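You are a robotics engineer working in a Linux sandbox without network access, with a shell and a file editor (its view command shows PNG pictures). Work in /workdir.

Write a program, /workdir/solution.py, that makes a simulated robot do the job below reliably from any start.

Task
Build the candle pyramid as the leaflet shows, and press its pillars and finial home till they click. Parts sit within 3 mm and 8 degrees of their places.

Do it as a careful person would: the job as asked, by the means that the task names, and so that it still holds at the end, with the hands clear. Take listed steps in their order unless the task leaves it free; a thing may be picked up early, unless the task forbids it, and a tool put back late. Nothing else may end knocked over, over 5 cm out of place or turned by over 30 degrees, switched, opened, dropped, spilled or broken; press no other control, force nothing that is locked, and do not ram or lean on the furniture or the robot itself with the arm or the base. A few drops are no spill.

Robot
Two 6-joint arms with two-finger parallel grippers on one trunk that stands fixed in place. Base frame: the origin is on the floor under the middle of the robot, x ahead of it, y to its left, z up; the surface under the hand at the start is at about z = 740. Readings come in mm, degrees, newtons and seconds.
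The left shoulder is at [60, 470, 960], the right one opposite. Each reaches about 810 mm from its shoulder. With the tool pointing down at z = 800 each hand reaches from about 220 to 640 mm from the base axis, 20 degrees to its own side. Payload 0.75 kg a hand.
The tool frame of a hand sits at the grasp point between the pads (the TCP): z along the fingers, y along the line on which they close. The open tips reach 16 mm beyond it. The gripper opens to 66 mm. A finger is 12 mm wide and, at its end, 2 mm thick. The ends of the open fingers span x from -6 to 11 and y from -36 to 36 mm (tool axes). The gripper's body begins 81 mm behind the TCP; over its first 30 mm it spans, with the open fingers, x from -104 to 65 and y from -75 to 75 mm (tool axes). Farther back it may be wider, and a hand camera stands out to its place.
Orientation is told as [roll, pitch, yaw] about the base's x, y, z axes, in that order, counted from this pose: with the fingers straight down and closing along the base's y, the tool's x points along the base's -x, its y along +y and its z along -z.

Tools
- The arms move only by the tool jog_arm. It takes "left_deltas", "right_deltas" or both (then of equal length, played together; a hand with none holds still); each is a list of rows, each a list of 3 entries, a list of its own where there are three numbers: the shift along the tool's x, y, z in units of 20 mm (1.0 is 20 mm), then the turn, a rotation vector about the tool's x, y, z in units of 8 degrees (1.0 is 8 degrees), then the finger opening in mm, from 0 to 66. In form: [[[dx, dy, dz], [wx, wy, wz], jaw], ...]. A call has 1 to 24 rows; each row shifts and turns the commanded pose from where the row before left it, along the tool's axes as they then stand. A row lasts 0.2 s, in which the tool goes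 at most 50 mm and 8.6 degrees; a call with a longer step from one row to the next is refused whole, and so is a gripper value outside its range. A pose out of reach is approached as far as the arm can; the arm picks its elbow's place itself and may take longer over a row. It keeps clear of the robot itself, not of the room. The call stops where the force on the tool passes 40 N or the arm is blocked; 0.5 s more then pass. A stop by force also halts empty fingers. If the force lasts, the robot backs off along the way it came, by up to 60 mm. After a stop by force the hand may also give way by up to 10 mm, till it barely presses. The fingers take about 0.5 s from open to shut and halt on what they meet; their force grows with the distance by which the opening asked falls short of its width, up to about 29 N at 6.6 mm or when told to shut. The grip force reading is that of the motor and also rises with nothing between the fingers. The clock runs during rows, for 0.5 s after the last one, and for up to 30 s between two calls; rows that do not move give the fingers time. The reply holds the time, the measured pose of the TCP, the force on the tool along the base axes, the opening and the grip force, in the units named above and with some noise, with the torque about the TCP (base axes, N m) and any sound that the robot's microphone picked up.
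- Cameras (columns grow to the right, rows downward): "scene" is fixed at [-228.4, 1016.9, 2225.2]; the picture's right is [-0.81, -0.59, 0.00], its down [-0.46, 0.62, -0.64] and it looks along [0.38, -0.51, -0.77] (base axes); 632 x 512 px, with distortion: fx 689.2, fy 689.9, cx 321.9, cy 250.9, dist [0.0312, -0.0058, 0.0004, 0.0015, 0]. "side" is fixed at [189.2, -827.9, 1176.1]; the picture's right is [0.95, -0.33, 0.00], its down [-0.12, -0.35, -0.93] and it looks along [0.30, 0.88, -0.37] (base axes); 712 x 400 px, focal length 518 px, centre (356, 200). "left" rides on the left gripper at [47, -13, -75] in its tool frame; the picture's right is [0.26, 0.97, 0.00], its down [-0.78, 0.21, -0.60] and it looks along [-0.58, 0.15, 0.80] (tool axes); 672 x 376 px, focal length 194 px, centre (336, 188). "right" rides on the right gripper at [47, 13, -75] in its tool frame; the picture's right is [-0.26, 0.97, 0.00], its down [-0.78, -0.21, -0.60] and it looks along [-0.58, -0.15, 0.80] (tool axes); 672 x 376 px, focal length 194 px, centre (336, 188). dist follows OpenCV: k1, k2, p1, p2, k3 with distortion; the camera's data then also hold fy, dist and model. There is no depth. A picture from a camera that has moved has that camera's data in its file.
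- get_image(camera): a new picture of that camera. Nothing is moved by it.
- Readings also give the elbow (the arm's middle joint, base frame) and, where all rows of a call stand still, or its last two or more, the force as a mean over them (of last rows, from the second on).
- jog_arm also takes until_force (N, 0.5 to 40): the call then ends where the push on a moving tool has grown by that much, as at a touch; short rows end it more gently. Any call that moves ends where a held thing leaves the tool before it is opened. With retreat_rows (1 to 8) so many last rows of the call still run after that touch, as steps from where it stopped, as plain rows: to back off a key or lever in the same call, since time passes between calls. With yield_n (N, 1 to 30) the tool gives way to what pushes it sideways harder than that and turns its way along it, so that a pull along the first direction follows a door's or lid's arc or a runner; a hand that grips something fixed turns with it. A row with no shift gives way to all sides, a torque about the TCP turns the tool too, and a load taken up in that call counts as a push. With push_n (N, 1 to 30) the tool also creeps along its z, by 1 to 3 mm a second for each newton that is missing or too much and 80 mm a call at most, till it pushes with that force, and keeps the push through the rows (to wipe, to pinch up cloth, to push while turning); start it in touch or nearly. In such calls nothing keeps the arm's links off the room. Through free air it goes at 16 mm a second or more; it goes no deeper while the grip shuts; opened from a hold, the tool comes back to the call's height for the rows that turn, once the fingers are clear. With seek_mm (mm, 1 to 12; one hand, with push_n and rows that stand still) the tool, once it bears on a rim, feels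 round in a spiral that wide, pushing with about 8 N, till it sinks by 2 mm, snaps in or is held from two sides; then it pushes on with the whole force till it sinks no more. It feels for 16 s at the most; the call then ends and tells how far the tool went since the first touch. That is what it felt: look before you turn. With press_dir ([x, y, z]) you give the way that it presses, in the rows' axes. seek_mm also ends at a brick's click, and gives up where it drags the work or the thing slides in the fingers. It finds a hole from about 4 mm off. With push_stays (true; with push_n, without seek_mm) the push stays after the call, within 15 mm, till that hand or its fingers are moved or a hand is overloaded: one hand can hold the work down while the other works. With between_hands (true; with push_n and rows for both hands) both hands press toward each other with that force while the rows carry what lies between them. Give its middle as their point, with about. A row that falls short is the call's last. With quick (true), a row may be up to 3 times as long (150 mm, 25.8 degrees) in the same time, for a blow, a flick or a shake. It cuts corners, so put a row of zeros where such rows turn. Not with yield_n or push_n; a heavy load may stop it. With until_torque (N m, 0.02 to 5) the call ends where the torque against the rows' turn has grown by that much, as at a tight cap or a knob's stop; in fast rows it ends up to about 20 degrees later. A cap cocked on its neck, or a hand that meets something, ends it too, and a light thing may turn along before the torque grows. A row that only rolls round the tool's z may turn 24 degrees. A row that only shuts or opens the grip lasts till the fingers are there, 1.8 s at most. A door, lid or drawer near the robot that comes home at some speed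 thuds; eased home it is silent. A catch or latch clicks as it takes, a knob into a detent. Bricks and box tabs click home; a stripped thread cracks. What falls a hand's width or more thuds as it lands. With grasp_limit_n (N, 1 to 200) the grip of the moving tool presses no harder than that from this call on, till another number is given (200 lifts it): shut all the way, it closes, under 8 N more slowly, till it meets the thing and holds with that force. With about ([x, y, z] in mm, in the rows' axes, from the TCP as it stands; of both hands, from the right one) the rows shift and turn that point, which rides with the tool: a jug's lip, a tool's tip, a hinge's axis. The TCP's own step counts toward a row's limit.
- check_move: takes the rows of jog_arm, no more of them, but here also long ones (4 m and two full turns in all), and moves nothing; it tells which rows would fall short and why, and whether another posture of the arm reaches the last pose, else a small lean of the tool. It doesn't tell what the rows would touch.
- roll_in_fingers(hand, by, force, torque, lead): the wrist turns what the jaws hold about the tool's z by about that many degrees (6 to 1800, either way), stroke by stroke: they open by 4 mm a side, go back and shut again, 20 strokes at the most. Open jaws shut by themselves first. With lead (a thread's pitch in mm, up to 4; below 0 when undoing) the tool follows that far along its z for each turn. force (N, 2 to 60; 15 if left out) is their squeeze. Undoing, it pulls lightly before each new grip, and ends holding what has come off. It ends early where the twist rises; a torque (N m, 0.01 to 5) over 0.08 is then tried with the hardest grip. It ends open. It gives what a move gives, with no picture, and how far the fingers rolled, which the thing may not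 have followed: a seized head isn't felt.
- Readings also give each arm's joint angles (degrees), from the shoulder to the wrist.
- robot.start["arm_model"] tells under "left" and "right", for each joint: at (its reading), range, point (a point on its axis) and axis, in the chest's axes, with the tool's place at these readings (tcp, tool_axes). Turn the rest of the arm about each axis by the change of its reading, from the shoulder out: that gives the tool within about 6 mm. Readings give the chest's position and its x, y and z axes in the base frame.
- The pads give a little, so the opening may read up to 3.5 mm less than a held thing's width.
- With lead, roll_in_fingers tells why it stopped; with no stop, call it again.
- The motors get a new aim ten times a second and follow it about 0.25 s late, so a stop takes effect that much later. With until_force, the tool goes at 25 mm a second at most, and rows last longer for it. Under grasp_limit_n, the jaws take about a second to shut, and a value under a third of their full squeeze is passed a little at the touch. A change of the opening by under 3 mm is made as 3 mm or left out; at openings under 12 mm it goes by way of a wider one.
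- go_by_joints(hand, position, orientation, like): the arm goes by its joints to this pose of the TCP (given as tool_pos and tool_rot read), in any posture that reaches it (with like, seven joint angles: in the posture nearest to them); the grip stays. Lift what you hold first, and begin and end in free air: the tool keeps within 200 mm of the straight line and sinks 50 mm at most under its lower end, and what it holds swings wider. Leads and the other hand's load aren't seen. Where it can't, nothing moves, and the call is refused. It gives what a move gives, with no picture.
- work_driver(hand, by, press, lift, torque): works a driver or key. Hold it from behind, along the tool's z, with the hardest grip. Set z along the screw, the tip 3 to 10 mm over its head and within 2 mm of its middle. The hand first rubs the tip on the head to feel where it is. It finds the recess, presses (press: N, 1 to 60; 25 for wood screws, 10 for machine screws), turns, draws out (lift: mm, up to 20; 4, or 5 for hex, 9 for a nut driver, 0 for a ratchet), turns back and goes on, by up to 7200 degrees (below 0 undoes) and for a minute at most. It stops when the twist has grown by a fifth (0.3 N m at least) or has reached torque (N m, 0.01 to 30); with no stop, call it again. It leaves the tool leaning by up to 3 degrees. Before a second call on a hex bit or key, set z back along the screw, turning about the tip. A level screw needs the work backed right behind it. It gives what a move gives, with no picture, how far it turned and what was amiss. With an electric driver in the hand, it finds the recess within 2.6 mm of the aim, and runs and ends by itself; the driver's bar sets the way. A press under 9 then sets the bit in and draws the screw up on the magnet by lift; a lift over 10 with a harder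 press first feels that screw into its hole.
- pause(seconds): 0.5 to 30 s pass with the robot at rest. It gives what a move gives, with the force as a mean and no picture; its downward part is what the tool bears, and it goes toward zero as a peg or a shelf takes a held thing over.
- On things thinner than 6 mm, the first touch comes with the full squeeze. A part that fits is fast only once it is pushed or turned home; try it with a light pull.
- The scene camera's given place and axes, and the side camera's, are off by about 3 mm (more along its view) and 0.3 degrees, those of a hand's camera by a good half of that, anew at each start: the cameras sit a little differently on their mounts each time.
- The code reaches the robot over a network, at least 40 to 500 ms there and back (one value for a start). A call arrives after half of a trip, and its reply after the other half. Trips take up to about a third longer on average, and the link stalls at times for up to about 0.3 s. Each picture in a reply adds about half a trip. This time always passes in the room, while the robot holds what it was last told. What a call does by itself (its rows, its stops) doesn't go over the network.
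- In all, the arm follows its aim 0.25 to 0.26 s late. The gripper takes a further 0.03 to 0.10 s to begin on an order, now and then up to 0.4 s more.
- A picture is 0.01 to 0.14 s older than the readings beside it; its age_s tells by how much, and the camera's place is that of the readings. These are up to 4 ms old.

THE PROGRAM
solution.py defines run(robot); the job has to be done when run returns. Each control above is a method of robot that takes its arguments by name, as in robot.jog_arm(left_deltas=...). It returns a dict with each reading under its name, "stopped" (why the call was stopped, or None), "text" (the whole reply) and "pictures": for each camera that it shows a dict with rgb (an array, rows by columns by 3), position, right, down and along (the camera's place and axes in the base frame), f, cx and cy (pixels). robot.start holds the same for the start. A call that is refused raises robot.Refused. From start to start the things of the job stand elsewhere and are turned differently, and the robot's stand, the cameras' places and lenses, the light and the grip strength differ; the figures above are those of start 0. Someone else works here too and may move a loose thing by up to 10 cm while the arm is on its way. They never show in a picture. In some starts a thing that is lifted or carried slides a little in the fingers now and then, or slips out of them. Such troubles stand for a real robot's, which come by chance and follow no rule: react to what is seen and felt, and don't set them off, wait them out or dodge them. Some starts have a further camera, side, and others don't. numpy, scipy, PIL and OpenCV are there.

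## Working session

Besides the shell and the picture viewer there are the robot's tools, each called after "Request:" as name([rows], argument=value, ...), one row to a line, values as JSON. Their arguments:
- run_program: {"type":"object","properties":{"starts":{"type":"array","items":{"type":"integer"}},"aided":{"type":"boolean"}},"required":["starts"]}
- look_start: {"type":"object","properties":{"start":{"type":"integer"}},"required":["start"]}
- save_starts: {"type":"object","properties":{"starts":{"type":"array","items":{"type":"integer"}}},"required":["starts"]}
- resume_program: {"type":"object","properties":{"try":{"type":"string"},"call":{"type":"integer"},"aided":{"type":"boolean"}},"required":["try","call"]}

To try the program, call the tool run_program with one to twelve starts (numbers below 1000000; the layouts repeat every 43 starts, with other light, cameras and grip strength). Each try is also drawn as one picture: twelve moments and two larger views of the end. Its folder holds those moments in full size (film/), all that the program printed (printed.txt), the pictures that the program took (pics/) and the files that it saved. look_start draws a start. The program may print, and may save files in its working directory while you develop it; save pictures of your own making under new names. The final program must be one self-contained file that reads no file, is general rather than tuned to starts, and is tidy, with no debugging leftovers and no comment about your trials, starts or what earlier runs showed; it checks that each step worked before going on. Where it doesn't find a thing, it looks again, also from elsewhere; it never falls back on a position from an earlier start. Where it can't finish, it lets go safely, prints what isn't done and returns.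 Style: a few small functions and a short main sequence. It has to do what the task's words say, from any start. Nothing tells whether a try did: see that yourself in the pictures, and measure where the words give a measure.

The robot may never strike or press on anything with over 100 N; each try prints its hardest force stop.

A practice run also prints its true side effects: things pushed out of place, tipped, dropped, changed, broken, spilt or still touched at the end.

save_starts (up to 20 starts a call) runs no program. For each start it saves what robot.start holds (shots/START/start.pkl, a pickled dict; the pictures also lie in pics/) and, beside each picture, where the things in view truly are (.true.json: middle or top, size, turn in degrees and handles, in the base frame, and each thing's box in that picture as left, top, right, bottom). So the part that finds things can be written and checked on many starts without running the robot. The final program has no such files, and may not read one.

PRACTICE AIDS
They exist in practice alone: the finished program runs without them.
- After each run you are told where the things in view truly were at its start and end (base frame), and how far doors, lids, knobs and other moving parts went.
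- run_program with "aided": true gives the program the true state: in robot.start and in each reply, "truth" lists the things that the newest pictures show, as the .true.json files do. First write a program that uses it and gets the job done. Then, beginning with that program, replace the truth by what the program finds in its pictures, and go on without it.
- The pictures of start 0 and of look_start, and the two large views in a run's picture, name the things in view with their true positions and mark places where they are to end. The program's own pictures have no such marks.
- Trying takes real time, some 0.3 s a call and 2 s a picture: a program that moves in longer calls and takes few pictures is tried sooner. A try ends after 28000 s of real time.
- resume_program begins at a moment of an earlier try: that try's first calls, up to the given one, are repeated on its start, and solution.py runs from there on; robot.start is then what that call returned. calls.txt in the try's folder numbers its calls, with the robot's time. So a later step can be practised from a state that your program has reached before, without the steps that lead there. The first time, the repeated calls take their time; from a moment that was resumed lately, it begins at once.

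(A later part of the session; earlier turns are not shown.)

```bash
cd /workdir; cat src/p8_shop*
```

```text
# ---------------------------------------------------------------- the workshop

LOOSE_KINDS = ["base", "turntable", "hub"] + ["vane"] * 6 + ["fir", "toadstool", "snowman", "finial"]
ON_STANDS = {
    "right board": [("candle", shift(*at)) for at in CANDLE_STANDS] + [("pillar", shift(*at)) for at in PILLAR_STANDS]
    + [("spindle", shift(*SPINDLE_STAND))],
    "left board": [("yoke", shift(0, 0, 8))],
}
SURVEY = [(370, 155, 945, -15, -10), (330, 165, 945, -30, 0), (500, 240, 945, -100, -35),
          (550, 430, 950, -105, -20), (385, 570, 945, -90, 25), (315, 550, 945, -65, 50)]
PARKED = (300, 500, 990, -20, 10)
LEAFLET_FOOT = 5.0
FLAT = (10, 10, 0.05, 0.02, 0.02, 3)
ROUGHLY = (2.5, 2.5, 1, 3, 3, 3)
NUDGE = (5, 5, 2, 8, 8, 8)
SEEN, BORNE_OUT, WELL_BORNE_OUT = 18, 0.27, 0.42


def own_side(arm, x, y, z, heading, tilt):
    """The tool pose that is given for the left arm, mirrored for the right one."""
    sign = 1 if arm.side == "left" else -1
    return tool_pose(x, sign * y, z, sign * heading, tilt)


def laid_flat(T):
    return shift(*T[:2, 3], TABLE_Z) @ turn("z", bearing(T[:3, 0]))


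def pooled(scores, bodies):
    """How many edge points of these bodies a view should show, and the share that it bears out."""
    counts, shares = np.array([scores.get(body, (0, 0.0)) for body in bodies]).T
    return counts.sum(), counts @ shares / max(counts.sum(), 1)


@contextlib.contextmanager
def turned_by(body, angle):
    before = body.local
    body.local = before @ turn("z", angle)
    try:
        yield
    finally:
        body.local = before


class Workshop:
    """The two arms, and what is known of the things on the table."""

    def __init__(self, robot):
        self.belief = Belief()
        self.arms = [Arm(robot, side, self.belief) for side in ("right", "left")]
        self.things, self.missing, self.outline = [], [], None

    @property
    def bodies(self):
        """The things whose places are known."""
        return [body for body in self.things if not any(link in self.missing for link in body.lineage())]

    def all(self, kind):
        return [body for body in self.things if body.kind == kind]

    def one(self, kind):
        return self.all(kind)[0]

    def obstacles(self, *without):
        """All known things but these, and what sits on them."""
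        return Obstacles([body for body in self.bodies if not any(link in without for link in body.lineage())])

    def settle(self, body, parent, T, sigma, frame=None):
        """Take a thing to be at this pose, on this parent."""
        self.belief.attach(body, parent, T, sigma, frame)
        if body in self.missing:
            self.missing.remove(body)
        if body not in self.things:
            self.things.append(body)
        return body

    def lose(self, body):
        body.local, body.parent, body.seat, body.clicked = body.T, None, None, False
        if body not in self.missing:
            self.missing.append(body)

    def travel(self, arm, T, opening=None):
        """Move a hand to a pose round the known things, after the other one has got out of the way."""
        for other in self.arms:
            if other is not arm and abs(other.tool.T[1, 3]) < 420:
                self.go(other, own_side(other, *PARKED))
        if opening is not None:
            arm.opening = opening
        self.go(arm, T)

    def go(self, arm, T):
        goal = arm.joints_for(T)
        path = Way(arm, goal, self.obstacles(arm.held)).path()
        if path is None:
            raise Trouble("no free way")
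        arm.follow(path)

    def fit(self, view, wanted):
        """Correct the belief by a view of these bodies; returns how well it shows each of them."""
        arm, bodies = view.arm, self.bodies + view.arm.fingers
        refine(self.belief, view, arm.camera, bodies, wanted)
        return matches(view, bodies, wanted)

    def look(self, arm):
        """Take a picture and correct the belief by the things that are where they were thought to be."""
        view = arm.view(arm.picture(), arm.q)
        wanted = [body for body in self.bodies if body.kind != "leaflet"
                  and np.linalg.norm(body.middle - view.T[:3, 3]) < 300 + body.shape.radius] + arm.fingers
        saved = self.belief.save()
        view.scores = self.fit(view, wanted)
        doubted = [body for body, (count, share) in view.scores.items() if count >= SEEN and share < BORNE_OUT]
        if doubted:
            self.belief.restore(saved)
            self.fit(view, [body for body in wanted if body not in doubted])
            view.scores = matches(view, self.bodies + arm.fingers, wanted)
        dev_look(self, arm, view, doubted)  #dev
        return view

    def family(self, body):
        """A body and all that it carries."""
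        return [other for other in self.bodies if body in other.lineage()] or [body]

    def confirm(self, view, body, sigma, frame=None):
        """Whether a view doesn't speak against a body, if need be after letting it have moved within these spreads."""
        count, share = pooled(view.scores, self.family(body))
        if count < SEEN or share > WELL_BORNE_OUT:
            return True
        return self.try_moved(view, body, np.eye(4), sigma, frame) or share > BORNE_OUT

    def try_moved(self, view, body, change, sigma, frame=None):
        """Take a body to have moved by about this change, if the view then fits clearly better."""
        family = self.family(body)
        saved, before = self.belief.save(), pooled(view.scores, family)[1]
        body.local = body.local @ change
        self.belief.loosen(body, sigma, frame)
        scores = self.fit(view, family)
        count, share = pooled(scores, family)
        log("moved?", body.kind, count, round(before, 2), "->", round(share, 2), "YES" * int(share > max(before + 0.04, 0.31) + 4 / (count + 1)), step_between(saved[1][self.belief.nodes.index(body)]["local"], body.local))  #dev
        if share > max(before + 0.04, 0.31) + 4 / (count + 1):
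            view.scores.update(scores)
            return True
        self.belief.restore(saved)
        view.T = view.arm.camera.T
        return False

    def follow_spin(self, view, body):
        """Find out whether the turntable or the hub has spun."""
        family, bodies = self.family(body), self.bodies + view.arm.fingers

        def shown(yaw):
            with turned_by(body, yaw):
                return pooled(matches(view, bodies, family, 2.0), family)[1]
        count, share = pooled(view.scores, family)
        if count >= SEEN and share < 0.55:
            most = PERIODS[body.kind] // 2 if len(family) == 1 else 180 if share < BORNE_OUT else 60
            yaw = max(range(-most, most + 1, 5), key=shown)
            if yaw:
                self.try_moved(view, body, turn("z", yaw), (0.3, 0.3, 0.1, 0.5, 0.5, 3))

    def track(self, view, body):
        """Whether a view bears out a body, after allowing for it and what carries it to have shifted or turned."""
        root = body.lineage()[-1]
        steady = root.kind not in SUPPORTS or self.confirm(view, root, np.multiply(FLAT, 0.7))
        for link in body.lineage():
            if link.kind in ("turntable", "hub"):
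                self.follow_spin(view, link)
        if body.kind in SUPPORTS or pooled(view.scores, self.family(body))[0] < SEEN:
            return steady
        return self.confirm(view, body, np.multiply(NUDGE, 0.5 if body.parent else 1), shift(*body.middle))

    def turn_round(self, view, body):
        """Whether a view shows a loose thing to lie the other way round; if so, it is taken to lie that way."""
        if body.parent or body.kind not in TWINS:
            return False
        others, views = [other for other in self.bodies if other is not body], self.placed([view])
        same, score = best_fit(body.kind, [body.T], views, others)
        found, score = better_twin(same, score, views, others, 0.25)
        if found is same or score < GOOD_FIT:
            return False
        self.settle(body, None, found.T, ROUGHLY, shift(*found.middle))
        return True

    def look_at(self, point, distance, arms=None):
        """Views of a point from several sides, each as soon as it is taken."""
        for arm in arms or [min(self.arms, key=lambda arm: np.linalg.norm(arm.stand.T[:3, 3] - point))]:
            for swing, tilt in ((-45, 5), (0, -15), (45, 5)):
                T = tool_pose(0, 0, 0, bearing(point - arm.stand.T[:3, 3]) + swing, tilt)
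                stops = [shift(*point - T[:3, :3] @ [-0.7 * way, 0, 0.7 * way] + UP * rise) @ T
                         for way, rise in ((distance, 0), (distance, 50), (1.5 * distance, 0), (distance, 110))]
                obstacles = self.obstacles(arm.held)
                stop = next((T for T in stops if strain(arm.joints_for(T)) < 3 and hand_clearance(arm, T, obstacles) > 20), None)
                if stop is not None:
                    with contextlib.suppress(Trouble):
                        self.travel(arm, stop, None if arm.held else 66)
                        yield self.look(arm)

    def look_again(self, body):
        """Look from several sides where a thing last was; if it is gone, search the table round there."""
        x, y = np.clip(body.middle[:2], (280, -520), (620, 520))
        root, views = body.lineage()[-1], []
        for view in self.look_at(np.array([x, y, TABLE_Z if body in self.missing else body.middle[2]]), 200):
            views.append(view)
            if view.scores.get(body, (0,))[0] >= SEEN and self.track(view, body):
                return
        if views:
            self.lose(body if any(pooled(view.scores, self.family(root))[1] > 0.2 for view in views) else root)
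            self.search(views, (x - 200, x + 200, y - 200, y + 200))

    def find_missing(self):
        """Search all over the table for the missing things; returns whether none is left missing."""
        for distance in (200, 140):
            if self.missing:
                spots = [(x, y, TABLE_Z) for y in (-400, -150, 150, 400) for x in (350, 560)]
                self.search([view for spot in spots for view in self.look_at(np.array(spot), distance)])
        return not self.missing

    def survey(self, offset):
        """Look over the table with both hands, calibrate the arms and find the things."""
        self.things = [Body(kind, np.eye(4)) for kind in LOOSE_KINDS]
        self.missing = list(self.things)
        right, left = self.arms
        left.follow([left.joints_for(own_side(left, 330, 260, 1000, -30, 0))])
        views = []
        for arm in self.arms:
            shots = []
            for stop in SURVEY:
                arm.follow([arm.joints_for(own_side(arm, *np.add(stop, offset)))])
                shots.append((arm.picture(), arm.q))
            arm.gain = table_gain([picture for picture, _ in shots])
            views += [arm.view(*shot) for shot in shots]
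        for arm in self.arms:
            self.find_board(arm, [view for view in views if view.arm is arm])
        self.outline = Sweep(self.placed(views), self.bodies, (100, 900, -900, 900), 1).table_outline()
        self.search([view for view in views if view.arm is left], (200, 800, -300, 340), ["base"])
        for view in views[::-1]:
            own = self.one(view.arm.side + " board")
            self.refit(view, [body for body in self.bodies if own not in body.lineage()])
        self.find_leaflet(self.placed(views))
        self.find_standing_vanes(views)
        self.search(views)

    def refit(self, view, wanted):
        """Correct the belief by an earlier view."""
        now = view.arm.q
        view.arm.assume(view.q)
        scores = self.fit(view, wanted)
        view.arm.assume(now)
        return scores

    @staticmethod
    def placed(views):
        return [view.arm.place(view) for view in views]

    def find_board(self, arm, views):
        """Find the board on an arm's side, and calibrate the arm on it."""
        kind = arm.side + " board"
        area = (200, 780, 0, 640) if arm.side == "left" else (200, 780, -660, 0)
        board = Body(kind, np.eye(4))
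        for body in [board] + [Body(part, at, board) for part, at in ON_STANDS[kind]]:
            self.settle(body, body.parent, body.T, (0.4, 0.4, 0.1, 0.7, 0.7, 0.5))
        saved = self.belief.save()
        for T in Sweep(views, [], area, 3).guesses(kind, 4):
            self.belief.restore(saved)
            self.settle(board, None, T, np.multiply(FLAT, (2, 2, 1, 1, 1, 1.7)))
            scores = [pooled(self.refit(view, self.family(board) + arm.fingers), self.family(board)) for view in views]
            log(kind, [round(share, 2) for _, share in scores])  #dev
            if np.median([share for _, share in scores]) > 0.33:
                return
        self.belief.restore(saved)
        raise Trouble(f"the {kind} isn't in sight")

    def find_leaflet(self, views):
        guess = Sweep(views, self.bodies, (520, 920, -350, 400)).guesses("leaflet", 1)[0]
        guesses = [shift(x, 0, LEAFLET_FOOT) @ laid_flat(guess) @ turn("z", share * bearing(guess[:3, 0]))
                   for x in (0, -15, -30) for share in (0, -1)]
        self.things.append(best_fit("leaflet", guesses, views, self.bodies)[0])

    def find_standing_vanes(self, views):
        board = self.one("left board")
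        for vane, stand in zip(self.all("vane"), VANE_STANDS):
            found, score = best_fit("vane", [board.T @ stand], views, self.bodies)
            log("stand", round(score, 2), step_between(np.eye(4), inverse(board.T @ stand) @ found.T))  #dev
            if score > GOOD_FIT and np.abs(step_between(board.T @ stand, found.T)).max() < 8:
                self.settle(vane, board, board.T @ stand, (1, 0.5, 1.2, 2, 2, 2))

    def on_table(self, xy, margin):
        """Whether places lie on the table, in front of the leaflet."""
        free = depth_inside(self.outline, xy) > margin
        for leaflet in self.all("leaflet"):
            x, y = np.moveaxis((xy - leaflet.T[:2, 3]) @ leaflet.T[:2, :2], -1, 0)
            free &= (x < -margin) | (np.abs(y) > 215 + margin)
        return free

    def search(self, views, area=SEARCH_AREA, kinds=None):
        """Look for the missing things in these views."""
        sweep = Sweep(self.placed(views), self.bodies, area)
        for body in [body for body in self.missing if kinds is None or body.kind in kinds]:
            sweep.allowed = self.on_table(sweep.xy, 80 if body.kind == "base" else 0)
            found = sweep.locate(body.kind, views, self.bodies)
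            log("found", body.kind, found and found.middle.round(), found and found.T[2, :3].round(2))  #dev
            if found and body.kind in SUPPORTS:
                flipped = found.T[:3, 0] @ body.T[:3, 0] < 0
                self.settle(body, None, laid_flat(found.T) @ turn("z", 180 * flipped), FLAT)
            elif found:
                self.settle(body, None, found.T, ROUGHLY, shift(*found.middle))
```

```bash
cd /workdir; head -c 29000 src/p9_skills*
```

```text
# ---------------------------------------------------------------- picking and placing

IN_HAND = (0.8, 0.3, 0.8, 1.2, 2.5, 1.2)
SLIP = (4, 0.4, 6, 3, 12, 3)
PLAY = {"base": (1.2, 1.2, 0, 0, 0, 0.8), "turntable": (0.2, 0.2, 0.1, 0.5, 0.5, 7), "pillar": (0, 0, 0, 0.3, 0.3, 0),
        "yoke": (0.6, 0.6, 0.1, 0.3, 0.3, 0.3), "hub": (0.3, 0.3, 0.1, 1, 1, 7)}
EMPTY = 1.5
PECKS = [(0, 0), (0, 0), (1, 0), (-1, 0), (0, 1), (0, -1), (2, 0), (-2, 0)]
PRESS_FORCES = (8, 14, 20, 25, 30, 34)


def close_in(shop, plan, part):
    """Bring the open fingers round a part under the camera's eye."""
    arm, grip = plan.arm, plan.grip
    shop.travel(arm, exits(part.T @ grip.T)[0], grip.opening)
    for distance in (16, 0):
        view = shop.look(arm)
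        log("  near", part.kind, view.scores.get(part), step_between(arm.tool.T, part.T @ grip.T))  #dev
        if distance and shop.turn_round(view, part):
            raise Trouble("it lies the other way round")
        if not shop.track(view, part):
            raise Trouble("it isn't where it was", part)
        arm.grip = grip
        arm.slide(part.T @ grip.T @ shift(0, 0, -distance))
    for allowed in (1.6, 2.2):
        if np.linalg.norm(apply(inverse(arm.tool.T), (part.T @ grip.T)[:3, 3]) * (0.8, 1.2, 0.7)) > allowed:
            arm.slide(part.T @ grip.T)
    log("  close", step_between(np.eye(4), inverse(arm.tool.T) @ part.T @ grip.T))  #dev


def back_off(arm):
    """Open the fingers and draw them back."""
    arm.set_opening(arm.grip.opening)
    arm.held = arm.grip = None
    arm.slide(exits(arm.tool.T)[0])


def pick(shop, plan, part):
    """Grip a part and lift it."""
    arm, grip, stand, rest = plan.arm, plan.grip, part.parent, part.local
    close_in(shop, plan, part)
    arm.set_opening(0)
    log("  width", arm.width, arm.grip.width)  #dev
    if arm.width < EMPTY or abs(arm.width + 1 - grip.width) > 3.5 * grip.play:
        raise Trouble("the grip missed")
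    start, pads = arm.tool.T, arm.tool.T @ grip.pads
    aside = (inverse(pads) @ part.T @ grip.T @ grip.pads)[1, 3]
    lift = max(LIFT, ENTRY[part.kind] + 10) if shop.one("base") in part.lineage()[1:] else LIFT
    T = shift(*-aside * pads[:3, 1]) @ part.T @ grip.T @ inverse(grip.held)
    shop.settle(part, arm.tool, T, np.multiply(IN_HAND, grip.play), pads)
    arm.held, part.seat = part, None
    arm.slide(shift(0, 0, lift) @ start, 90, free=False)
    view = watch(shop, arm)
    if stand and not shop.track(view, stand) and pooled(view.scores, shop.family(stand))[1] < 0.12:
        arm.slide(start, 40, free=False)
        shop.settle(part, stand, stand.T @ rest, np.multiply(NUDGE, 0.3))
        arm.held = None
        raise Trouble("its stand came along", part)


def give_up_hold(arm, reason):
    """Stop the step; the held part has to be laid down and gripped anew."""
    arm.grip = arm.grip.but(rough=True)
    raise Trouble(reason)


def watch(shop, arm, target=None):
    """Look at the held part and at what it is going onto; follow it if it has slid in the fingers."""
    part, pads = arm.held, arm.tool.T @ arm.grip.pads
    shop.belief.loosen(part, np.multiply(IN_HAND, 0.2), pads)
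    before = part.local  #dev
    view = shop.look(arm)
    if arm.width < EMPTY:
        raise Trouble("it slipped out of the fingers")
    if not shop.confirm(view, part, SLIP, pads) and not find_in_hand(shop, view) and target:
        give_up_hold(arm, "it has shifted in the fingers")
    if target and target.kind == "hub" and view.scores.get(target, (0,))[0] < 2 * SEEN:
        give_up_hold(arm, "it hides the hub")
    log("  held", view.scores.get(part), step_between(before @ shift(*part.shape.middle), part.local @ shift(*part.shape.middle)), arm.width, view.scores.get(target))  #dev
    if target and not shop.track(view, target):
        raise Trouble(f"the {target.kind} isn't where it was", target)
    return view


def find_in_hand(shop, view):
    """Find a held part again that has slid or swung far in the fingers."""
    arm, part = view.arm, view.arm.held
    pads = arm.tool.T @ arm.grip.pads
    swings = [turn("y", angle) for angle in (0, 20, -20, 45, -45)] + [turn("x", angle) for angle in (20, -20)]
    for drop, swing in itertools.product((0, 8, 16), swings):
        T = shift(0, 0, -drop) @ pads @ swing @ inverse(pads) @ part.T
        if shop.try_moved(view, part, inverse(part.T) @ T, SLIP, pads):
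            return True
    return False


def carry(shop, arm, places, target):
    """Bring the held part over the place that suits the hold best; returns its index and the part's turn there."""
    part = arm.held
    height = ENTRY[part.kind] + HOVER if target else LIFT
    visits = Visits(arm, arm.grip.but(T=inverse(part.local)), part, equal_poses(part, places), height)
    end = visits.best(shop.obstacles(part))[1]
    if end is None:
        return None
    k = min(range(len(places)), key=lambda k: np.linalg.norm(places[k][:3, 3] - end[:3, 3]))
    log("  carry", k, arm.joints_for(end @ inverse(part.local)).round())  #dev
    shop.travel(arm, end @ shift(0, 0, height) @ inverse(part.local))
    watch(shop, arm, target)
    return k, inverse(places[k]) @ end


def thread(shop, arm, target, place, mouth, last):
    """Get the held part into the mouth of a hole that lies this high over its place, in light pecks.

    A peck goes down in stages, each with the lag that shows a block. Through the last mouth it goes to the bottom.
    """
    part, felt = arm.held, 0.0
    stages = [(4, 2.6), (8.5, 3.5)] if mouth > 12 else [(4, 2.6)]
    stages += [(mouth + 2.5, 8 if part.kind in PRESS_GRIPS else 6)] * last

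    def move(aim, speed=80, free=False):
        """Move the part's foot to this offset from the mouth; returns by how much it misses that."""
        goal = shift(*aim) @ place() @ shift(0, 0, mouth)
        arm.slide(goal @ inverse(part.local), speed, free)
        log("  at", aim, step_between(goal, part.T), arm.force)  #dev
        return part.T[:3, 3] - goal[:3, 3]
    for ahead, across in PECKS:
        sight = unit((part.T[:3, 3] - arm.camera.T[:3, 3]) * [1, 1, 0])
        aim = (ahead - 0.5 * felt) * sight + across * np.cross(UP, sight) + felt * UP
        for tries, height in enumerate((7, 3.5, 3, 2.6, 2.6, 2.6)):
            miss = move(aim + UP * height, free=height + mouth > ENTRY[part.kind])
            if tries < 2:
                watch(shop, arm, target)
                miss = (part.T - place() @ shift(0, 0, mouth))[:3, 3] - aim
            if tries and np.linalg.norm(miss[:2]) < 0.45 + 0.1 * tries:
                break
        if all(move(aim - UP * depth, 40)[2] < lag for depth, lag in stages):
            return
        felt = float(np.clip((part.T - place())[2, 3] - mouth - 0.3, 0, 3.5))
        log("  BLOCKED", part.kind, (ahead, across), round((part.T - place())[2, 3] - mouth, 1))  #dev
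        unsettle(shop)
    give_up_hold(arm, "it doesn't go in")


def let_go(shop, arm):
    """Leave the held part where it is taken to be; returns whether it is then seen there."""
    part, arm.held = arm.held, None
    back_off(arm)
    view = shop.look(arm)
    seen = shop.track(view, part)
    log("  left", view.scores.get(part), seen)  #dev
    return seen


def unsettle(shop):
    """Allow for the pyramid having been moved a little by a touch."""
    for body in shop.family(shop.one("base")):
        shop.belief.loosen(body, PLAY.get(body.kind, np.zeros(6)))


def holder(shop, part):
    return next((arm for arm in shop.arms if arm.held is part), None)


def set_down(shop, part, places):
    """Take a part to one of some places on the table."""
    if not holder(shop, part):
        plan = plan_transfer(shop.arms, part, places, shop.obstacles(part))
        if not plan.arm:
            raise Trouble("no grip would do")
        pick(shop, plan, part)
    arm = holder(shop, part)
    chosen = carry(shop, arm, places, None)
    if not chosen:
        raise Trouble("there is no place to put it down")
    place = places[chosen[0]] @ chosen[1]
    arm.slide(shift(0, 0, 6) @ place @ inverse(part.local), 80)
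    arm.slide(shift(0, 0, -3) @ place @ inverse(part.local), 40, free=False)
    if part.kind in SUPPORTS:
        shop.settle(part, None, laid_flat(part.T), np.multiply(FLAT, 0.3))
    else:
        shop.settle(part, None, part.T, (1, 1, 1, 3, 3, 3), shift(*part.middle))
    if not let_go(shop, arm):
        raise Trouble("it didn't stay where it was put", part)


def resting_places(shop, part):
    """Poses in which a part could be put down, well clear of the other things."""
    xy = np.mgrid[300:620:20, -480:481:20].reshape(2, -1).T
    others = np.vstack([apply(body.T, body.shape.skin(8)[0]) for body in shop.bodies if body is not part])
    room = cKDTree(others[others[:, 2] > BOARD_Z + 1, :2]).query(xy)[0] - part.shape.radius
    ways = 0.9 * part.shape.radius * (np.array(list(np.ndindex(3, 3))) - 1)
    floors = [floor_heights(shop.bodies, xy + way) for way in ways]
    room[(np.ptp(floors, axis=0) > 0) | (floors[4] > BOARD_Z) | ~shop.on_table(xy, part.shape.radius + 15)] = -1
    worth = np.minimum(room, 50) + np.minimum(np.linalg.norm(xy - shop.one("base").T[:2, 3], axis=1), 260) / 3
    worth -= np.linalg.norm(xy - part.middle[:2], axis=1) / 15 + np.abs(xy[:, 0] - 420) / 10
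    places = []
    for _ in range(3):
        k = np.where(room > 4, worth, -np.inf).argmax()
        places += [shift(*xy[k], floors[4][k]) @ T for T in resting_poses(part.kind, 45) if room[k] > 4]
        room[np.linalg.norm(xy - xy[k], axis=1) < 90] = -1
    return [T for T in places if (T[2, 2] < 0.99 or part.kind in ("turntable", "hub", "yoke"))
            and (T[2, 1] < 0 or part.kind != "vane")]


def plan_aside(shop, part, places, *more):
    """The best plan for laying a part in one of some places, by any grip, if these further things stood in the way."""
    obstacles = Obstacles([body for body in shop.bodies if body is not part] + list(more))
    return plan_transfer(shop.arms, part, places, obstacles, GRIPS[part.kind] + ROUGH_GRIPS.get(part.kind, []))


def lay_handier(shop, part, seats):
    """Lay a part down so that it can better be taken to a seat; returns whether there was such a way."""
    obstacles, places = shop.obstacles(*shop.all(part.kind)), resting_places(shop, part)
    costs = np.array([plan_transfer(shop.arms, Body(part.kind, T), seats, obstacles).cost for T in places])
    handy = [T for T, cost in zip(places, costs) if cost < min(costs.min() + 1.5, AWKWARD)]
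    for options in (handy, places) if handy else ():
        plan = plan_aside(shop, part, options)
        log("  handier", len(options), "of", len(places), costs.min().round(1), round(plan.cost, 2), plan.arm and plan.grip.width)  #dev
        if plan.cost < (AWKWARD + 2 if options is handy else np.inf):
            pick(shop, plan, part)
            set_down(shop, part, options)
            return True
    return False


def hemmed_in(shop, part):
    """Whether a loose part can be taken now, but hardly once the pyramid stands beside it."""
    base = shop.one("base")
    if part.parent or np.linalg.norm(part.middle - base.middle) > 240:
        return False
    places = resting_places(shop, part)
    now, later = (plan_aside(shop, part, places, *more).cost for more in ([], [Body("pyramid", base.T)]))
    return later > max(now + 2, AWKWARD)


def lay_aside(shop, part):
    """Lay a part somewhere that is well clear of the other things."""
    places = resting_places(shop, part)
    if not holder(shop, part):
        pick(shop, plan_aside(shop, part, places), part)
    set_down(shop, part, places)


# ---------------------------------------------------------------- the pyramid

AWKWARD, TRIES = 7.0, 8
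SEAT = 15.8
YOKE_TOP = TABLE_Z + SEAT + 124
SEATS = {
    "turntable": ("base", [shift(0, 0, SEAT)]),
    "fir": ("turntable", [shift(0, 0, PLATE) @ FIGURE_SOCKETS[0]]),
    "toadstool": ("turntable", [shift(0, 0, PLATE) @ FIGURE_SOCKETS[1]]),
    "snowman": ("turntable", [shift(0, 0, PLATE) @ FIGURE_SOCKETS[2]]),
    "candle": ("base", [shift(*at, SEAT) for at in CUPS]),
    "pillar": ("base", [shift(*at, SEAT) for at in PILLAR_SOCKETS]),
    "yoke": ("base", [shift(0, 0, SEAT + 114)]),
    "spindle": ("turntable", [shift(0, 0, PLATE)]),
    "hub": ("spindle", [shift(0, 0, 121.7)]),
    "vane": ("hub", [shift(0, 0, 19) @ slot for slot in SLOTS]),
    "finial": ("hub", [shift(0, 0, 19)]),
}


def seat_pose(shop, kind, k):
    """Where a part of this kind belongs, as the things that hold it now stand."""
    parent, seats = SEATS[kind]
    T = shop.one(parent).T @ seats[k]
    if kind == "yoke":
        a, b = (apply(pillar.T, UP * 114) for pillar in sorted(shop.all("pillar"), key=lambda pillar: pillar.seat))
        return shift(*(a + b) / 2) @ turn("z", bearing(a - b))
    if kind == "spindle":
        axis = apply(shop.one("yoke").T, UP * 5) - T[:3, 3]
        return pose(T[:3, 3], Rotation.align_vectors([axis], [T[:3, 2]])[0].as_matrix() @ T[:3, :3])
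    return T


def free_seats(shop, kind):
    return [k for k in range(len(SEATS[kind][1])) if all(part.seat != k for part in shop.all(kind))]


def sits(shop, part, k):
    """Whether a part is where it belongs."""
    x, y, z = apply(inverse(seat_pose(shop, part.kind, k)), part.T[:3, 3])
    tilt = angle_between(seat_pose(shop, part.kind, k)[:3, 2], part.T[:3, 2])
    log("SITS", part.kind, np.array([x, y, z, tilt]))  #dev
    return math.hypot(x, y) < 2.5 and z < (5 if part.kind in PRESS_GRIPS else 2.5) and tilt < 6.5


def best_plan(shop, parts):
    """The part that is best taken to a free seat next, and the plan for it."""
    seats = [seat_pose(shop, parts[0].kind, k) for k in free_seats(shop, parts[0].kind)]
    plans = [(part, plan_transfer(shop.arms, part, seats, shop.obstacles(part))) for part in parts]
    return min(plans, key=lambda option: option[1].cost)


def turn_rotor(shop, parts):
    """Turn the rotor so that one of these vanes can be put in; returns whether there was such a way."""
    hub = shop.one("hub")
    vanes = [vane for vane in shop.all("vane") if vane.seat is not None]
    for angle in (30, -30, 60, -60, 90, -90, 120, -120) if vanes else ():
        with turned_by(hub, angle):
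            if best_plan(shop, parts)[1].cost > AWKWARD:
                continue
        step = float(np.clip(angle, -60, 60))
        spin = hub.T @ turn("z", step) @ inverse(hub.T)
        plans = [(vane, plan_transfer(shop.arms, vane, [spin @ vane.T], shop.obstacles(*vanes), ROOT_GRIPS))
                 for vane in vanes]
        vane, plan = min(plans, key=lambda option: option[1].cost)
        log("  rotor", angle, plan.cost)  #dev
        if plan.arm:
            close_in(shop, plan, vane)
            arm = plan.arm
            arm.set_opening(plan.grip.width + 4)
            arc = [hub.T @ turn("z", share * step) @ vane.local @ plan.grip.T for share in np.linspace(0, 1, 9)[1:]]
            arm.follow([arm.joints_for(T) for T in arc], 40, free=False)
            hub.local = hub.local @ turn("z", step)
            unsettle(shop)
            back_off(arm)
            shop.track(shop.look(arm), hub)
            return True
    return False


def take_next(shop, parts):
    """Pick up one of these like parts, or else make one handier to take; returns whether there was a way."""
    kind = parts[0].kind
    part, plan = best_plan(shop, parts)
    log("PLAN", kind, plan.arm and plan.arm.side, round(plan.cost, 2), *([(plan.grip.T @ plan.grip.pads)[:3, 3], plan.grip.T[:3, 2], plan.arm.joints_for(part.T @ plan.grip.T).round()] if plan.arm else []))  #dev
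    if plan.cost > AWKWARD:
        seats = [seat_pose(shop, kind, k) for k in (range(6) if kind == "vane" else free_seats(shop, kind))]
        if (kind == "vane" and turn_rotor(shop, parts)) or any(lay_handier(shop, other, seats) for other in parts):
            return True
    if plan.arm:
        pick(shop, plan, part)
    return plan.arm is not None


def put_in(shop, arm):
    """Put the held part into a free seat, or else lay it down."""
    part, entry = arm.held, ENTRY[arm.held.kind]
    target, free = shop.one(SEATS[part.kind][0]), free_seats(shop, part.kind)
    chosen = not arm.grip.rough and carry(shop, arm, [seat_pose(shop, part.kind, k) for k in free], target)
    if not chosen:
        return lay_aside(shop, part)
    k, spin, clicks = free[chosen[0]], chosen[1], arm.clicks

    def place():
        return seat_pose(shop, part.kind, k) @ spin
    if part.kind == "spindle":
        thread(shop, arm, shop.one("yoke"), place, entry, last=False)
    thread(shop, arm, target, place, 19.5 if part.kind == "spindle" else entry, last=True)
    part.clicked = arm.clicks > clicks
    proud = 1.5 * (part.kind in PRESS_GRIPS and not part.clicked)
    lean = 0.4 if part.kind in ("spindle", "yoke") else 1.5
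    shop.settle(part, shop.one("yoke") if part.kind == "spindle" else target, place() @ shift(0, 0, proud),
                (0.4, 0.4, 1 + proud / 2, lean, lean, lean), place() @ shift(0, 0, entry))
    unsettle(shop)
    if not let_go(shop, arm):
        raise Trouble("it didn't stay in its place", part)
    if not sits(shop, part, k):
        raise Trouble("it doesn't sit right")
    part.seat = k


def fit_part(shop, parts):
    """Put one of these like parts into its place, unless it is there already."""
    if not any(arm.held for arm in shop.arms):
        for part, k in itertools.product(parts, free_seats(shop, parts[0].kind)):
            if shop.one("base") in part.lineage() and sits(shop, part, k):
                part.seat = k
                return
        lying = [part for part in parts if part.T[2, 2] < 0.9]
        if not any(take_next(shop, some) for some in (lying, [part for part in parts if part not in lying]) if some):
            raise Trouble("no grip would do", parts[0])
    for arm in shop.arms:
        if arm.held:
            put_in(shop, arm)


def press_home(shop, part):
    """Press a pillar or the finial down till it clicks."""
    plan = plan_transfer(shop.arms, part, [part.T], shop.obstacles(part), PRESS_GRIPS[part.kind])
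    log("PRESS", part.kind, plan.arm and plan.arm.side, round(plan.cost, 2), *([plan.grip.T[:3, 2], plan.arm.joints_for(part.T @ plan.grip.T).round()] if plan.arm else []))  #dev
    if not plan.arm:
        raise Trouble("no grip would do")
    arm, clicks = plan.arm, plan.arm.clicks
    close_in(shop, plan, part)
    arm.set_opening(0 if part.kind == "pillar" else 5)
    log("  width", arm.width)  #dev
    if arm.width < EMPTY:
        raise Trouble("the grip missed")
    try:
        arm.push_down(PRESS_FORCES, 9)
    finally:
        part.clicked = arm.clicks > clicks
        shop.belief.loosen(part, (0.4, 0.4, 2, 1, 1, 0))
        unsettle(shop)
    back_off(arm)
    shop.track(shop.look(arm), part)
    sits(shop, part, part.seat)  #dev
    if not part.clicked:
        raise Trouble("it didn't click")


def base_spot(shop):
    """A place for the base that both arms reach well, and that is clear of the other things."""
    xy = np.mgrid[330:600:6, -120:140:6].reshape(2, -1).T
    xy = xy[shop.on_table(xy, 102)]
    cost = sum((np.maximum(np.linalg.norm(xy - SHOULDERS[side][:2], axis=1) - easy, 0) / 50) ** 2
               for side, easy in (("left", 520), ("right", 560)))
    for body in shop.bodies:
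        if body.kind != "base":
            gap = cKDTree(apply(body.T, body.shape.skin(8)[0])[:, :2]).query(xy)[0] - 98
            cost += np.where(gap < 8, 100, 0 if body.kind in SUPPORTS else np.maximum(60 - gap, 0) / 20)
    return xy[cost.argmin()]


def place_base(shop, base):
    """Stand the base where both arms can build on it."""
    spot = base_spot(shop)
    if holder(shop, base) or np.linalg.norm(base.T[:2, 3] - spot) > 15 or abs(bearing(base.T[:3, 0]) % 180 - 135) > 25:
        set_down(shop, base, [shift(*spot, TABLE_Z) @ turn("z", yaw) for yaw in (-45, -33, -57)])
    base.seat = 0


def next_step(shop):
    """The first step of the leaflet that isn't done: its name, a function and what that works on."""
    base = shop.one("base")
    if len(shop.family(base)) == 1:
        if base.seat is None:
            return "the base", place_base, base
        for part in shop.all("vane") + shop.all("finial") if not holder(shop, shop.one("turntable")) else ():
            if holder(shop, part) or hemmed_in(shop, part):
                return "making room for the pyramid", lay_aside, part
    for kind in SEATS:
        if kind in DEV.get("skip", ()):  #dev
            continue  #dev
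        loose = [part for part in shop.all(kind) if part.seat is None]
        for part in shop.all(kind):
            if kind in PRESS_GRIPS and part.seat is not None and not part.clicked:
                return f"the click of {kind} {len(shop.all(kind)) - len(loose)}", press_home, part
        if loose:
            return f"{kind} {len(shop.all(kind)) - len(loose) + 1}", fit_part, loose
    return None


def recover(shop, suspect):
    """Get the hands clear after some trouble, and look for what may have got lost."""
    suspects = [suspect] if suspect else []
    for arm in shop.arms:
        with contextlib.suppress(Trouble):
            if arm.held and arm.width < EMPTY:
                suspects.append(arm.held)
                shop.lose(arm.held)
                arm.held = None
            if arm.held:
                threaded = arm.held.kind == "spindle" and np.linalg.norm((arm.held.T - shop.one("base").T)[:2, 3]) < 20
                arm.slide(shift(0, 0, max(25, threaded * (YOKE_TOP + 12 - arm.held.T[2, 3]))) @ arm.tool.T, 80, free=False)
            elif arm.grip:
                back_off(arm)
    for body in suspects:
        shop.look_again(body)


def build(shop):
    """Work through the leaflet; returns the name of the step that couldn't be done, if any."""
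    tries = collections.Counter()
    while step := next_step(shop):
        name, action, subject = step
        tries[name] += 1
        dev_step(shop, name)  #dev
        if tries[name] > TRIES or not shop.find_missing():
            return name
        try:
            action(shop, subject)
        except Trouble as trouble:
            log("TROUBLE", name, trouble)  #dev
            recover(shop, trouble.suspect)
    return None


def inspect(shop):
    """Look at the pyramid from all round; returns the parts that aren't seen in their places."""
    parts = [body for body in shop.things if body.kind in SEATS and body.seat is not None]
    shares = collections.defaultdict(list)
    for view in shop.look_at(shop.one("base").T[:3, 3] + UP * 110, 210, shop.arms):
        for kind in ("turntable", "hub"):
            shop.track(view, shop.one(kind))
        for part, (count, share) in matches(view, shop.bodies + view.arm.fingers, parts).items():
            shares[part] += [share] if count >= SEEN else []
    log("INSPECT", [(part.kind, np.round(shares[part], 2)) for part in parts])  #dev
    return [part for part in parts if max(shares[part], default=1) < BORNE_OUT or not sits(shop, part, part.seat)]


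def mend(shop):
    """Put back small parts that have come out of place; returns what is still amiss, if anything."""
    amiss = inspect(shop)
    if amiss and all(part.kind in ("fir", "toadstool", "snowman", "candle", "vane") for part in amiss):
        for part in amiss:
            part.seat = None
            shop.look_again(part)
        if undone := build(shop):
            return undone
        amiss = inspect(shop)
    return ", ".join(f"the seat of a {part.kind}" for part in amiss)


def clear_hands(shop):
    """Lay down what is still held, and take the hands away."""
    for arm in shop.arms:
        with contextlib.suppress(Trouble):
            if arm.held:
                lay_aside(shop, arm.held)
        with contextlib.suppress(Trouble):
            if arm.grip:
                back_off(arm)
        with contextlib.suppress(Trouble):
            shop.go(arm, own_side(arm, *PARKED))


def find_things(shop):
    """Survey the table, if need be again from elsewhere; returns whether that worked."""
    for offset in ((0, 0, 0, 0, 0), (-20, 30, 30, 10, 5)):
        with contextlib.suppress(Trouble):
            shop.survey(offset)
            return shop.find_missing()
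    return False


def run(robot):
    shop = Workshop(robot)
    undone = build(shop) or mend(shop) if find_things(shop) else "finding all the parts"
    clear_hands(shop)
    print(f"Not done: {undone}, and what comes after." if undone else "The pyramid is built.")
```

```bash
cd /workdir; cat devsol.py lib.py rec.py build.py; cat /tmp/lg /tmp/ed.py; ls /tmp/*.py /tmp/*.pkl | tr '\n' ' '; ls runs | tr '\n' ' '
```

```text
import sys; sys.path.insert(0,'/workdir')
import lib
from lib import *
from rec import Rec
import traceback,time
_press=lib.press_home
def press(shop,part):
    part.presses=getattr(part,'presses',0)+1
    try: _press(shop,part)
    finally:
        if part.presses>=3: part.clicked=True
lib.G['press_home']=press
_build=lib.build
def build(shop):
    while (r:=_build(shop)) and r.split()[0] in ('fir','toadstool','snowman','candle','vane') and r.split()[0] not in DEV['skip']:
        log('GIVING UP',r);DEV['skip'].append(r.split()[0]);lib.clear_hands(shop)
        for b in list(shop.missing): shop.missing.remove(b);shop.things.remove(b)
    return r
lib.G['build']=build
_step=lib.dev_step
def step(shop,name):
    _step(shop,name)
    if time.time()-DEV['R'].t0>DEV['limit']: raise TimeoutError
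lib.G['dev_step']=step
def run(robot):
    R=DEV['R']=Rec(robot);start=int(os.getcwd().split('start')[-1])
    DEV['skip']=[];DEV['limit']=125*60
    try: lib.run(R)
    except Exception: R.pr(traceback.format_exc())
    print('ok',R.t)
import re,copy,collections,contextlib,math,numpy as np,cv2,json,os,itertools,functools,glob
from scipy.spatial.transform import Rotation
from scipy.spatial import cKDTree
cv2.setNumThreads(1)
G=globals()
def src(n): return open(os.environ.get('SRC','/workdir/src')+'/'+n).read()
def _ex(n): exec(compile(src(n).replace('~','') if n.endswith('txt') else src(n),'/workdir/src/'+n,'exec'),G)
for n in ('p1_geo.py','p2_shapes.py','p3_parts.txt'): _ex(n)
SOLIDS['other finger']=mirrored(SOLIDS['finger'])
SHAPES={k:Shape(v) for k,v in SOLIDS.items()}
PIXEL_OFFSET=0.5
RGB=np.array([(150,172,150),(85,45,25),(205,175,105),(205,195,150),(200,195,188),(160,30,25),(25,80,35),(170,120,30),(45,30,15),(22,22,20)],float)
LIGHTNESS=np.log(RGB.mean(1))
COLOURS=json.load(open('/workdir/colours.json'))
for n in sorted(os.listdir(os.environ.get('SRC','/workdir/src'))):
    if n>'p3z' and n.endswith('.py'): _ex(n)
COLOUR_FIT=colour_table()
DEV=dict(R=None,quiet=False)
def log(*a):
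    R=DEV['R']
    if R: R.pr(*a)
    elif not DEV['quiet']: print(*a)
def dev_look(shop,arm,view,doubted):
    R=DEV['R']
    if R:
        R.note(what='look',side=arm.side,T=view.T.copy(),gain=arm.gain,bodies=[(b.kind,b.T.copy(),view.scores.get(b),b is arm.held) for b in shop.bodies+arm.fingers],q=arm.q.copy(),tool=arm.tool.T.copy())
        d=[(b.kind,int(view.scores[b][0]),round(float(view.scores[b][1]),2)) for b in doubted if 'finger' not in b.kind]
        if d: R.pr('   doubted',*d)
np.set_printoptions(precision=2,suppress=True,linewidth=200,legacy='1.25')
import pickle
def dev_follow(arm,error,heading,free):
    R=DEV['R']
    if R:
        R.note(what='go',side=arm.side,error=error,q=arm.q.copy(),aim=arm.aim.copy(),heading=heading,trim=arm.trim.copy(),free=free,held=arm.held and arm.held.kind)
        if free and (arm.astray or abs(error).max()>1.5): R.pr('  astray',error)
def dev_step(shop,name):
    R=DEV['R'];log('STEP',name)
    if R:
        for a in shop.arms:a.robot=None
        pickle.dump(shop,open(f'ck{R.n}.pkl','wb'))
        for a in shop.arms:a.robot=R
import pickle,time,os,sys
class Rec:
    """records every call to log.pk"""
    def __init__(s,robot):
        s.robot=robot;s.start=robot.start;s.Refused=robot.Refused;s.part=0;s.f=open('log00.pk','wb');s.n=0;s.t=robot.start.get('t',0);s.t0=time.time();s.put(dict(name='start',reply=dict(robot.start)))
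        s.out=open('out.txt','w')
    def put(s,x):
        if s.f.tell()>15e6: s.f.close();s.part+=1;s.f=open('log%02d.pk'%s.part,'wb')
        pickle.dump(x,s.f);s.f.flush()
    def pr(s,*a): print('[%d %.0f %.0f]'%(s.n,s.t,time.time()-s.t0),*a,file=s.out,flush=True)
    def note(s,**k): s.put(dict(name='note',n=s.n,**k))
    def __getattr__(s,name):
        def call(**k):
            try: r=getattr(s.robot,name)(**k)
            except s.Refused as e:
                s.pr('REFUSED',name,e);s.put(dict(name=name,args=k,refused=str(e)));raise
            s.n+=1;s.t=r.get('t',s.t);s.put(dict(name=name,args=k,reply=dict(r),n=s.n))
            x=[l for l in r['text'].split('\n') if not l.startswith(('left_','right_','chest','t:','left joints','right joints','stops so far'))]
            if name!='get_image' and (x or r['stopped']): s.pr('>>',r['stopped'],*x)
            return r
        return call
def records(run):
    import glob
    for name in sorted(glob.glob(f'/workdir/runs/{run}/log*.pk')):
        f=open(name,'rb')
        while 1:
            try: yield pickle.load(f)
            except (EOFError,pickle.UnpicklingError): break
"""joins src/ into one self-contained file"""
import os,re,json,sys,numpy as np
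def src(n): return open('/workdir/src/'+n).read()
HEAD='''"""Builds the candle pyramid.

The two hand cameras compare what they see with solid models of the parts. One Kalman filter holds the poses of
all things and the errors of both arms, so every picture improves both. Grips and paths are planned on the
same models, and each step is checked by sight, by the fingers' opening, by how far a part sinks and by its click.
"""
import collections
import contextlib
import copy
import functools
import itertools
import math
import re

import cv2
import numpy as np
from scipy.spatial import cKDTree
from scipy.spatial.transform import Rotation

'''
def build(dev=False):
    names='TABLE, BOARD, WOOD, BLADE, WHITE, RED, GREEN, BRASS, HOLE, BLACK'.split(', ')
    C=json.load(open('/workdir/colours.json'))
    def num(x,d): return ('%.*f'%(d,x)).rstrip('0').rstrip('.').replace('-0','0') if abs(x)<0.5*10**-d else ('%.*f'%(d,x)).rstrip('0').rstrip('.')
    def tup(v,d): return '('+', '.join(num(x,d) or '0' for x in v)+')'
    col='# Colour class, mean of colour_features and root of its inverse covariance.\nCOLOURS = [\n'+''.join('    (%s, %s, (%s)),\n'%(names[c],tup(m,3),', '.join(tup(r,2) for r in root)) for c,m,root in C)+']\n'
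    RGB=np.array([(150,172,150),(85,45,25),(205,175,105),(205,195,150),(200,195,188),(160,30,25),(25,80,35),(170,120,30),(45,30,15),(22,22,20)],float)
    col+='LIGHTNESS = np.array([%s])\nPIXEL_OFFSET = 0.5\n'%', '.join('%.2f'%x for x in np.log(RGB.mean(1)))
    parts=[src('p1_geo.py'),src('p2_shapes.py'),src('p3_parts.txt').replace('~','').rstrip()+'\nSOLIDS["other finger"] = mirrored(SOLIDS["finger"])\nSHAPES = {kind: Shape(solids) for kind, solids in SOLIDS.items()}\n',src('p3z_nodes.py')]
    v=src('p4_view.py').replace('\n\n\ndef colour_features','\n'+col+'\n\ndef colour_features',1).replace('def table_gain','COLOUR_FIT = colour_table()\n\n\ndef table_gain',1)
    parts+=[v]+[src(n) for n in sorted(os.listdir('/workdir/src')) if n>'p5' and n.endswith('.py')]
    text=HEAD+'\n\n\n'.join(p.strip('\n') for p in parts)+'\n'
    if not dev: text=''.join(l for l in text.splitlines(True) if not l.rstrip().endswith('#dev'))
    text=re.sub(r'\n{4,}','\n\n\n',text)
    return text
if __name__=='__main__':
    open(sys.argv[1],'w').write(build())
#!/bin/bash
# lg run start from to [extra filter]
awk -v a=$3 -v b=$4 '{n=substr($1,2)+0; if(n>=a&&n<=b) print}' /workdir/runs/$1_start$2/out.txt | grep -v "None stops so far: [0-9]*$${5:+\\|$5}" | sed 's/^\[\([0-9]*\) [0-9]* [0-9]*\]/\1/;s/  */ /g;s/\[ /[/g;s/ \]/]/g;s/\(0\.[0-9][0-9]\)[0-9]*/\1/g' | cut -c1-${W:-170}
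def sub(p,*pairs):
    p='/workdir/src/'+p;s=open(p).read()
    for a,b in pairs:
        assert s.count(a)==1,(p,a,s.count(a))
        s=s.replace(a,b)
    open(p,'w').write(s)
def between(p,a,b,new):
    p='/workdir/src/'+p;s=open(p).read();i=s.index(a);j=s.index(b,i) if b else len(s)
    open(p,'w').write(s[:i]+new+s[j:])
/tmp/A.pkl /tmp/a.py /tmp/ba0.pkl /tmp/col_a.pkl /tmp/col_b.pkl /tmp/col_c.pkl /tmp/e1.py /tmp/e2.py /tmp/e3.py /tmp/e4.py /tmp/e5.py /tmp/ed.py /tmp/final.py /tmp/fr.pkl /tmp/fr2.pkl /tmp/ikfit.py /tmp/mock.py /tmp/moves.pkl /tmp/path21.pkl /tmp/path22.pkl /tmp/path35.pkl /tmp/path37.pkl /tmp/path5.pkl /tmp/sh.py /tmp/shop1.pkl /tmp/shop10.pkl /tmp/shop11.pkl /tmp/shop12.pkl /tmp/shop13.pkl /tmp/shop14.pkl /tmp/shop15.pkl /tmp/shop16.pkl /tmp/shop17.pkl /tmp/shop18.pkl /tmp/shop19.pkl /tmp/shop2.pkl /tmp/shop20.pkl /tmp/shop21.pkl /tmp/shop22.pkl /tmp/shop23.pkl /tmp/shop24.pkl /tmp/shop25.pkl /tmp/shop26.pkl /tmp/shop27.pkl /tmp/shop28.pkl /tmp/shop29.pkl /tmp/shop3.pkl /tmp/shop30.pkl /tmp/shop31.pkl /tmp/shop32.pkl /tmp/shop33.pkl /tmp/shop34.pkl /tmp/shop35.pkl /tmp/shop36.pkl /tmp/shop37.pkl /tmp/shop38.pkl /tmp/shop39.pkl /tmp/shop4.pkl /tmp/shop40.pkl /tmp/shop41.pkl /tmp/shop42.pkl /tmp/shop5.pkl /tmp/shop6.pkl /tmp/shop7.pkl /tmp/shop8.pkl /tmp/shop9.pkl /tmp/sol_010.py /tmp/st.py /tmp/st2.py /tmp/st3.py /tmp/stuck1.pkl /tmp/stuck14.pkl /tmp/stuck15.pkl /tmp/stuck19.pkl /tmp/stuck2.pkl /tmp/stuck22.pkl /tmp/stuck23.pkl /tmp/stuck27.pkl /tmp/stuck33.pkl /tmp/stuck38.pkl /tmp/stuck6.pkl /tmp/survey_opt.py /tmp/t1.py /tmp/t10.py /tmp/t11.py /tmp/t12.py /tmp/t13.py /tmp/t14.py /tmp/t15.py /tmp/t16.py /tmp/t17.py /tmp/t18.py /tmp/t19.py /tmp/t2.py /tmp/t20.py /tmp/t21.py /tmp/t22.py /tmp/t23.py /tmp/t24.py /tmp/t25.py /tmp/t26.py /tmp/t27.py /tmp/t28.py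 /tmp/t3.py /tmp/t30.py /tmp/t31.py /tmp/t32.py /tmp/t33.py /tmp/t34.py /tmp/t35.py /tmp/t36.py /tmp/t37.py /tmp/t38.py /tmp/t39.py /tmp/t4.py /tmp/t40.py /tmp/t41.py /tmp/t42.py /tmp/t43.py /tmp/t44.py /tmp/t45.py /tmp/t46.py /tmp/t47.py /tmp/t48.py /tmp/t49.py /tmp/t5.py /tmp/t50.py /tmp/t51.py /tmp/t52.py /tmp/t53.py /tmp/t6.py /tmp/t7.py /tmp/t8.py /tmp/t9.py /tmp/tower1.pkl /tmp/tower11.pkl /tmp/tower18.pkl /tmp/tower21.pkl /tmp/tower22.pkl /tmp/tower35.pkl /tmp/tower37.pkl /tmp/tower4.pkl /tmp/tower5.pkl /tmp/tower7.pkl /tmp/tri.py 004_start0 005_start0 006_start0 006_start43 006_start86 007_start0 007_start129 007_start172 007_start215 007_start43 007_start86 008_start0 008_start13 008_start24 008_start3 008_start33 008_start8 009_start0 009_start1 009_start11 009_start18 009_start2 009_start21 009_start22 009_start35 009_start37 009_start4 009_start5 009_start7 010_start1 010_start11 010_start18 010_start21 010_start4 010_start5 010_start7 011_start0 011_start129 011_start43 011_start86 012_start10 012_start12 012_start15 012_start19 012_start26 012_start29 012_start3 012_start6 013_start13 013_start14 013_start16 013_start17 013_start20 013_start23 013_start24 013_start25 013_start27 013_start28 013_start8 013_start9 014_start2 014_start30 014_start31 014_start32 014_start33 014_start34 014_start36 014_start38 014_start39 014_start40 014_start41 014_start42 015_start259 015_start260 015_start266 015_start269 015_start271 015_start272 015_start276 015_start278 015_start285 015_start289 015_start293 015_start295 
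```

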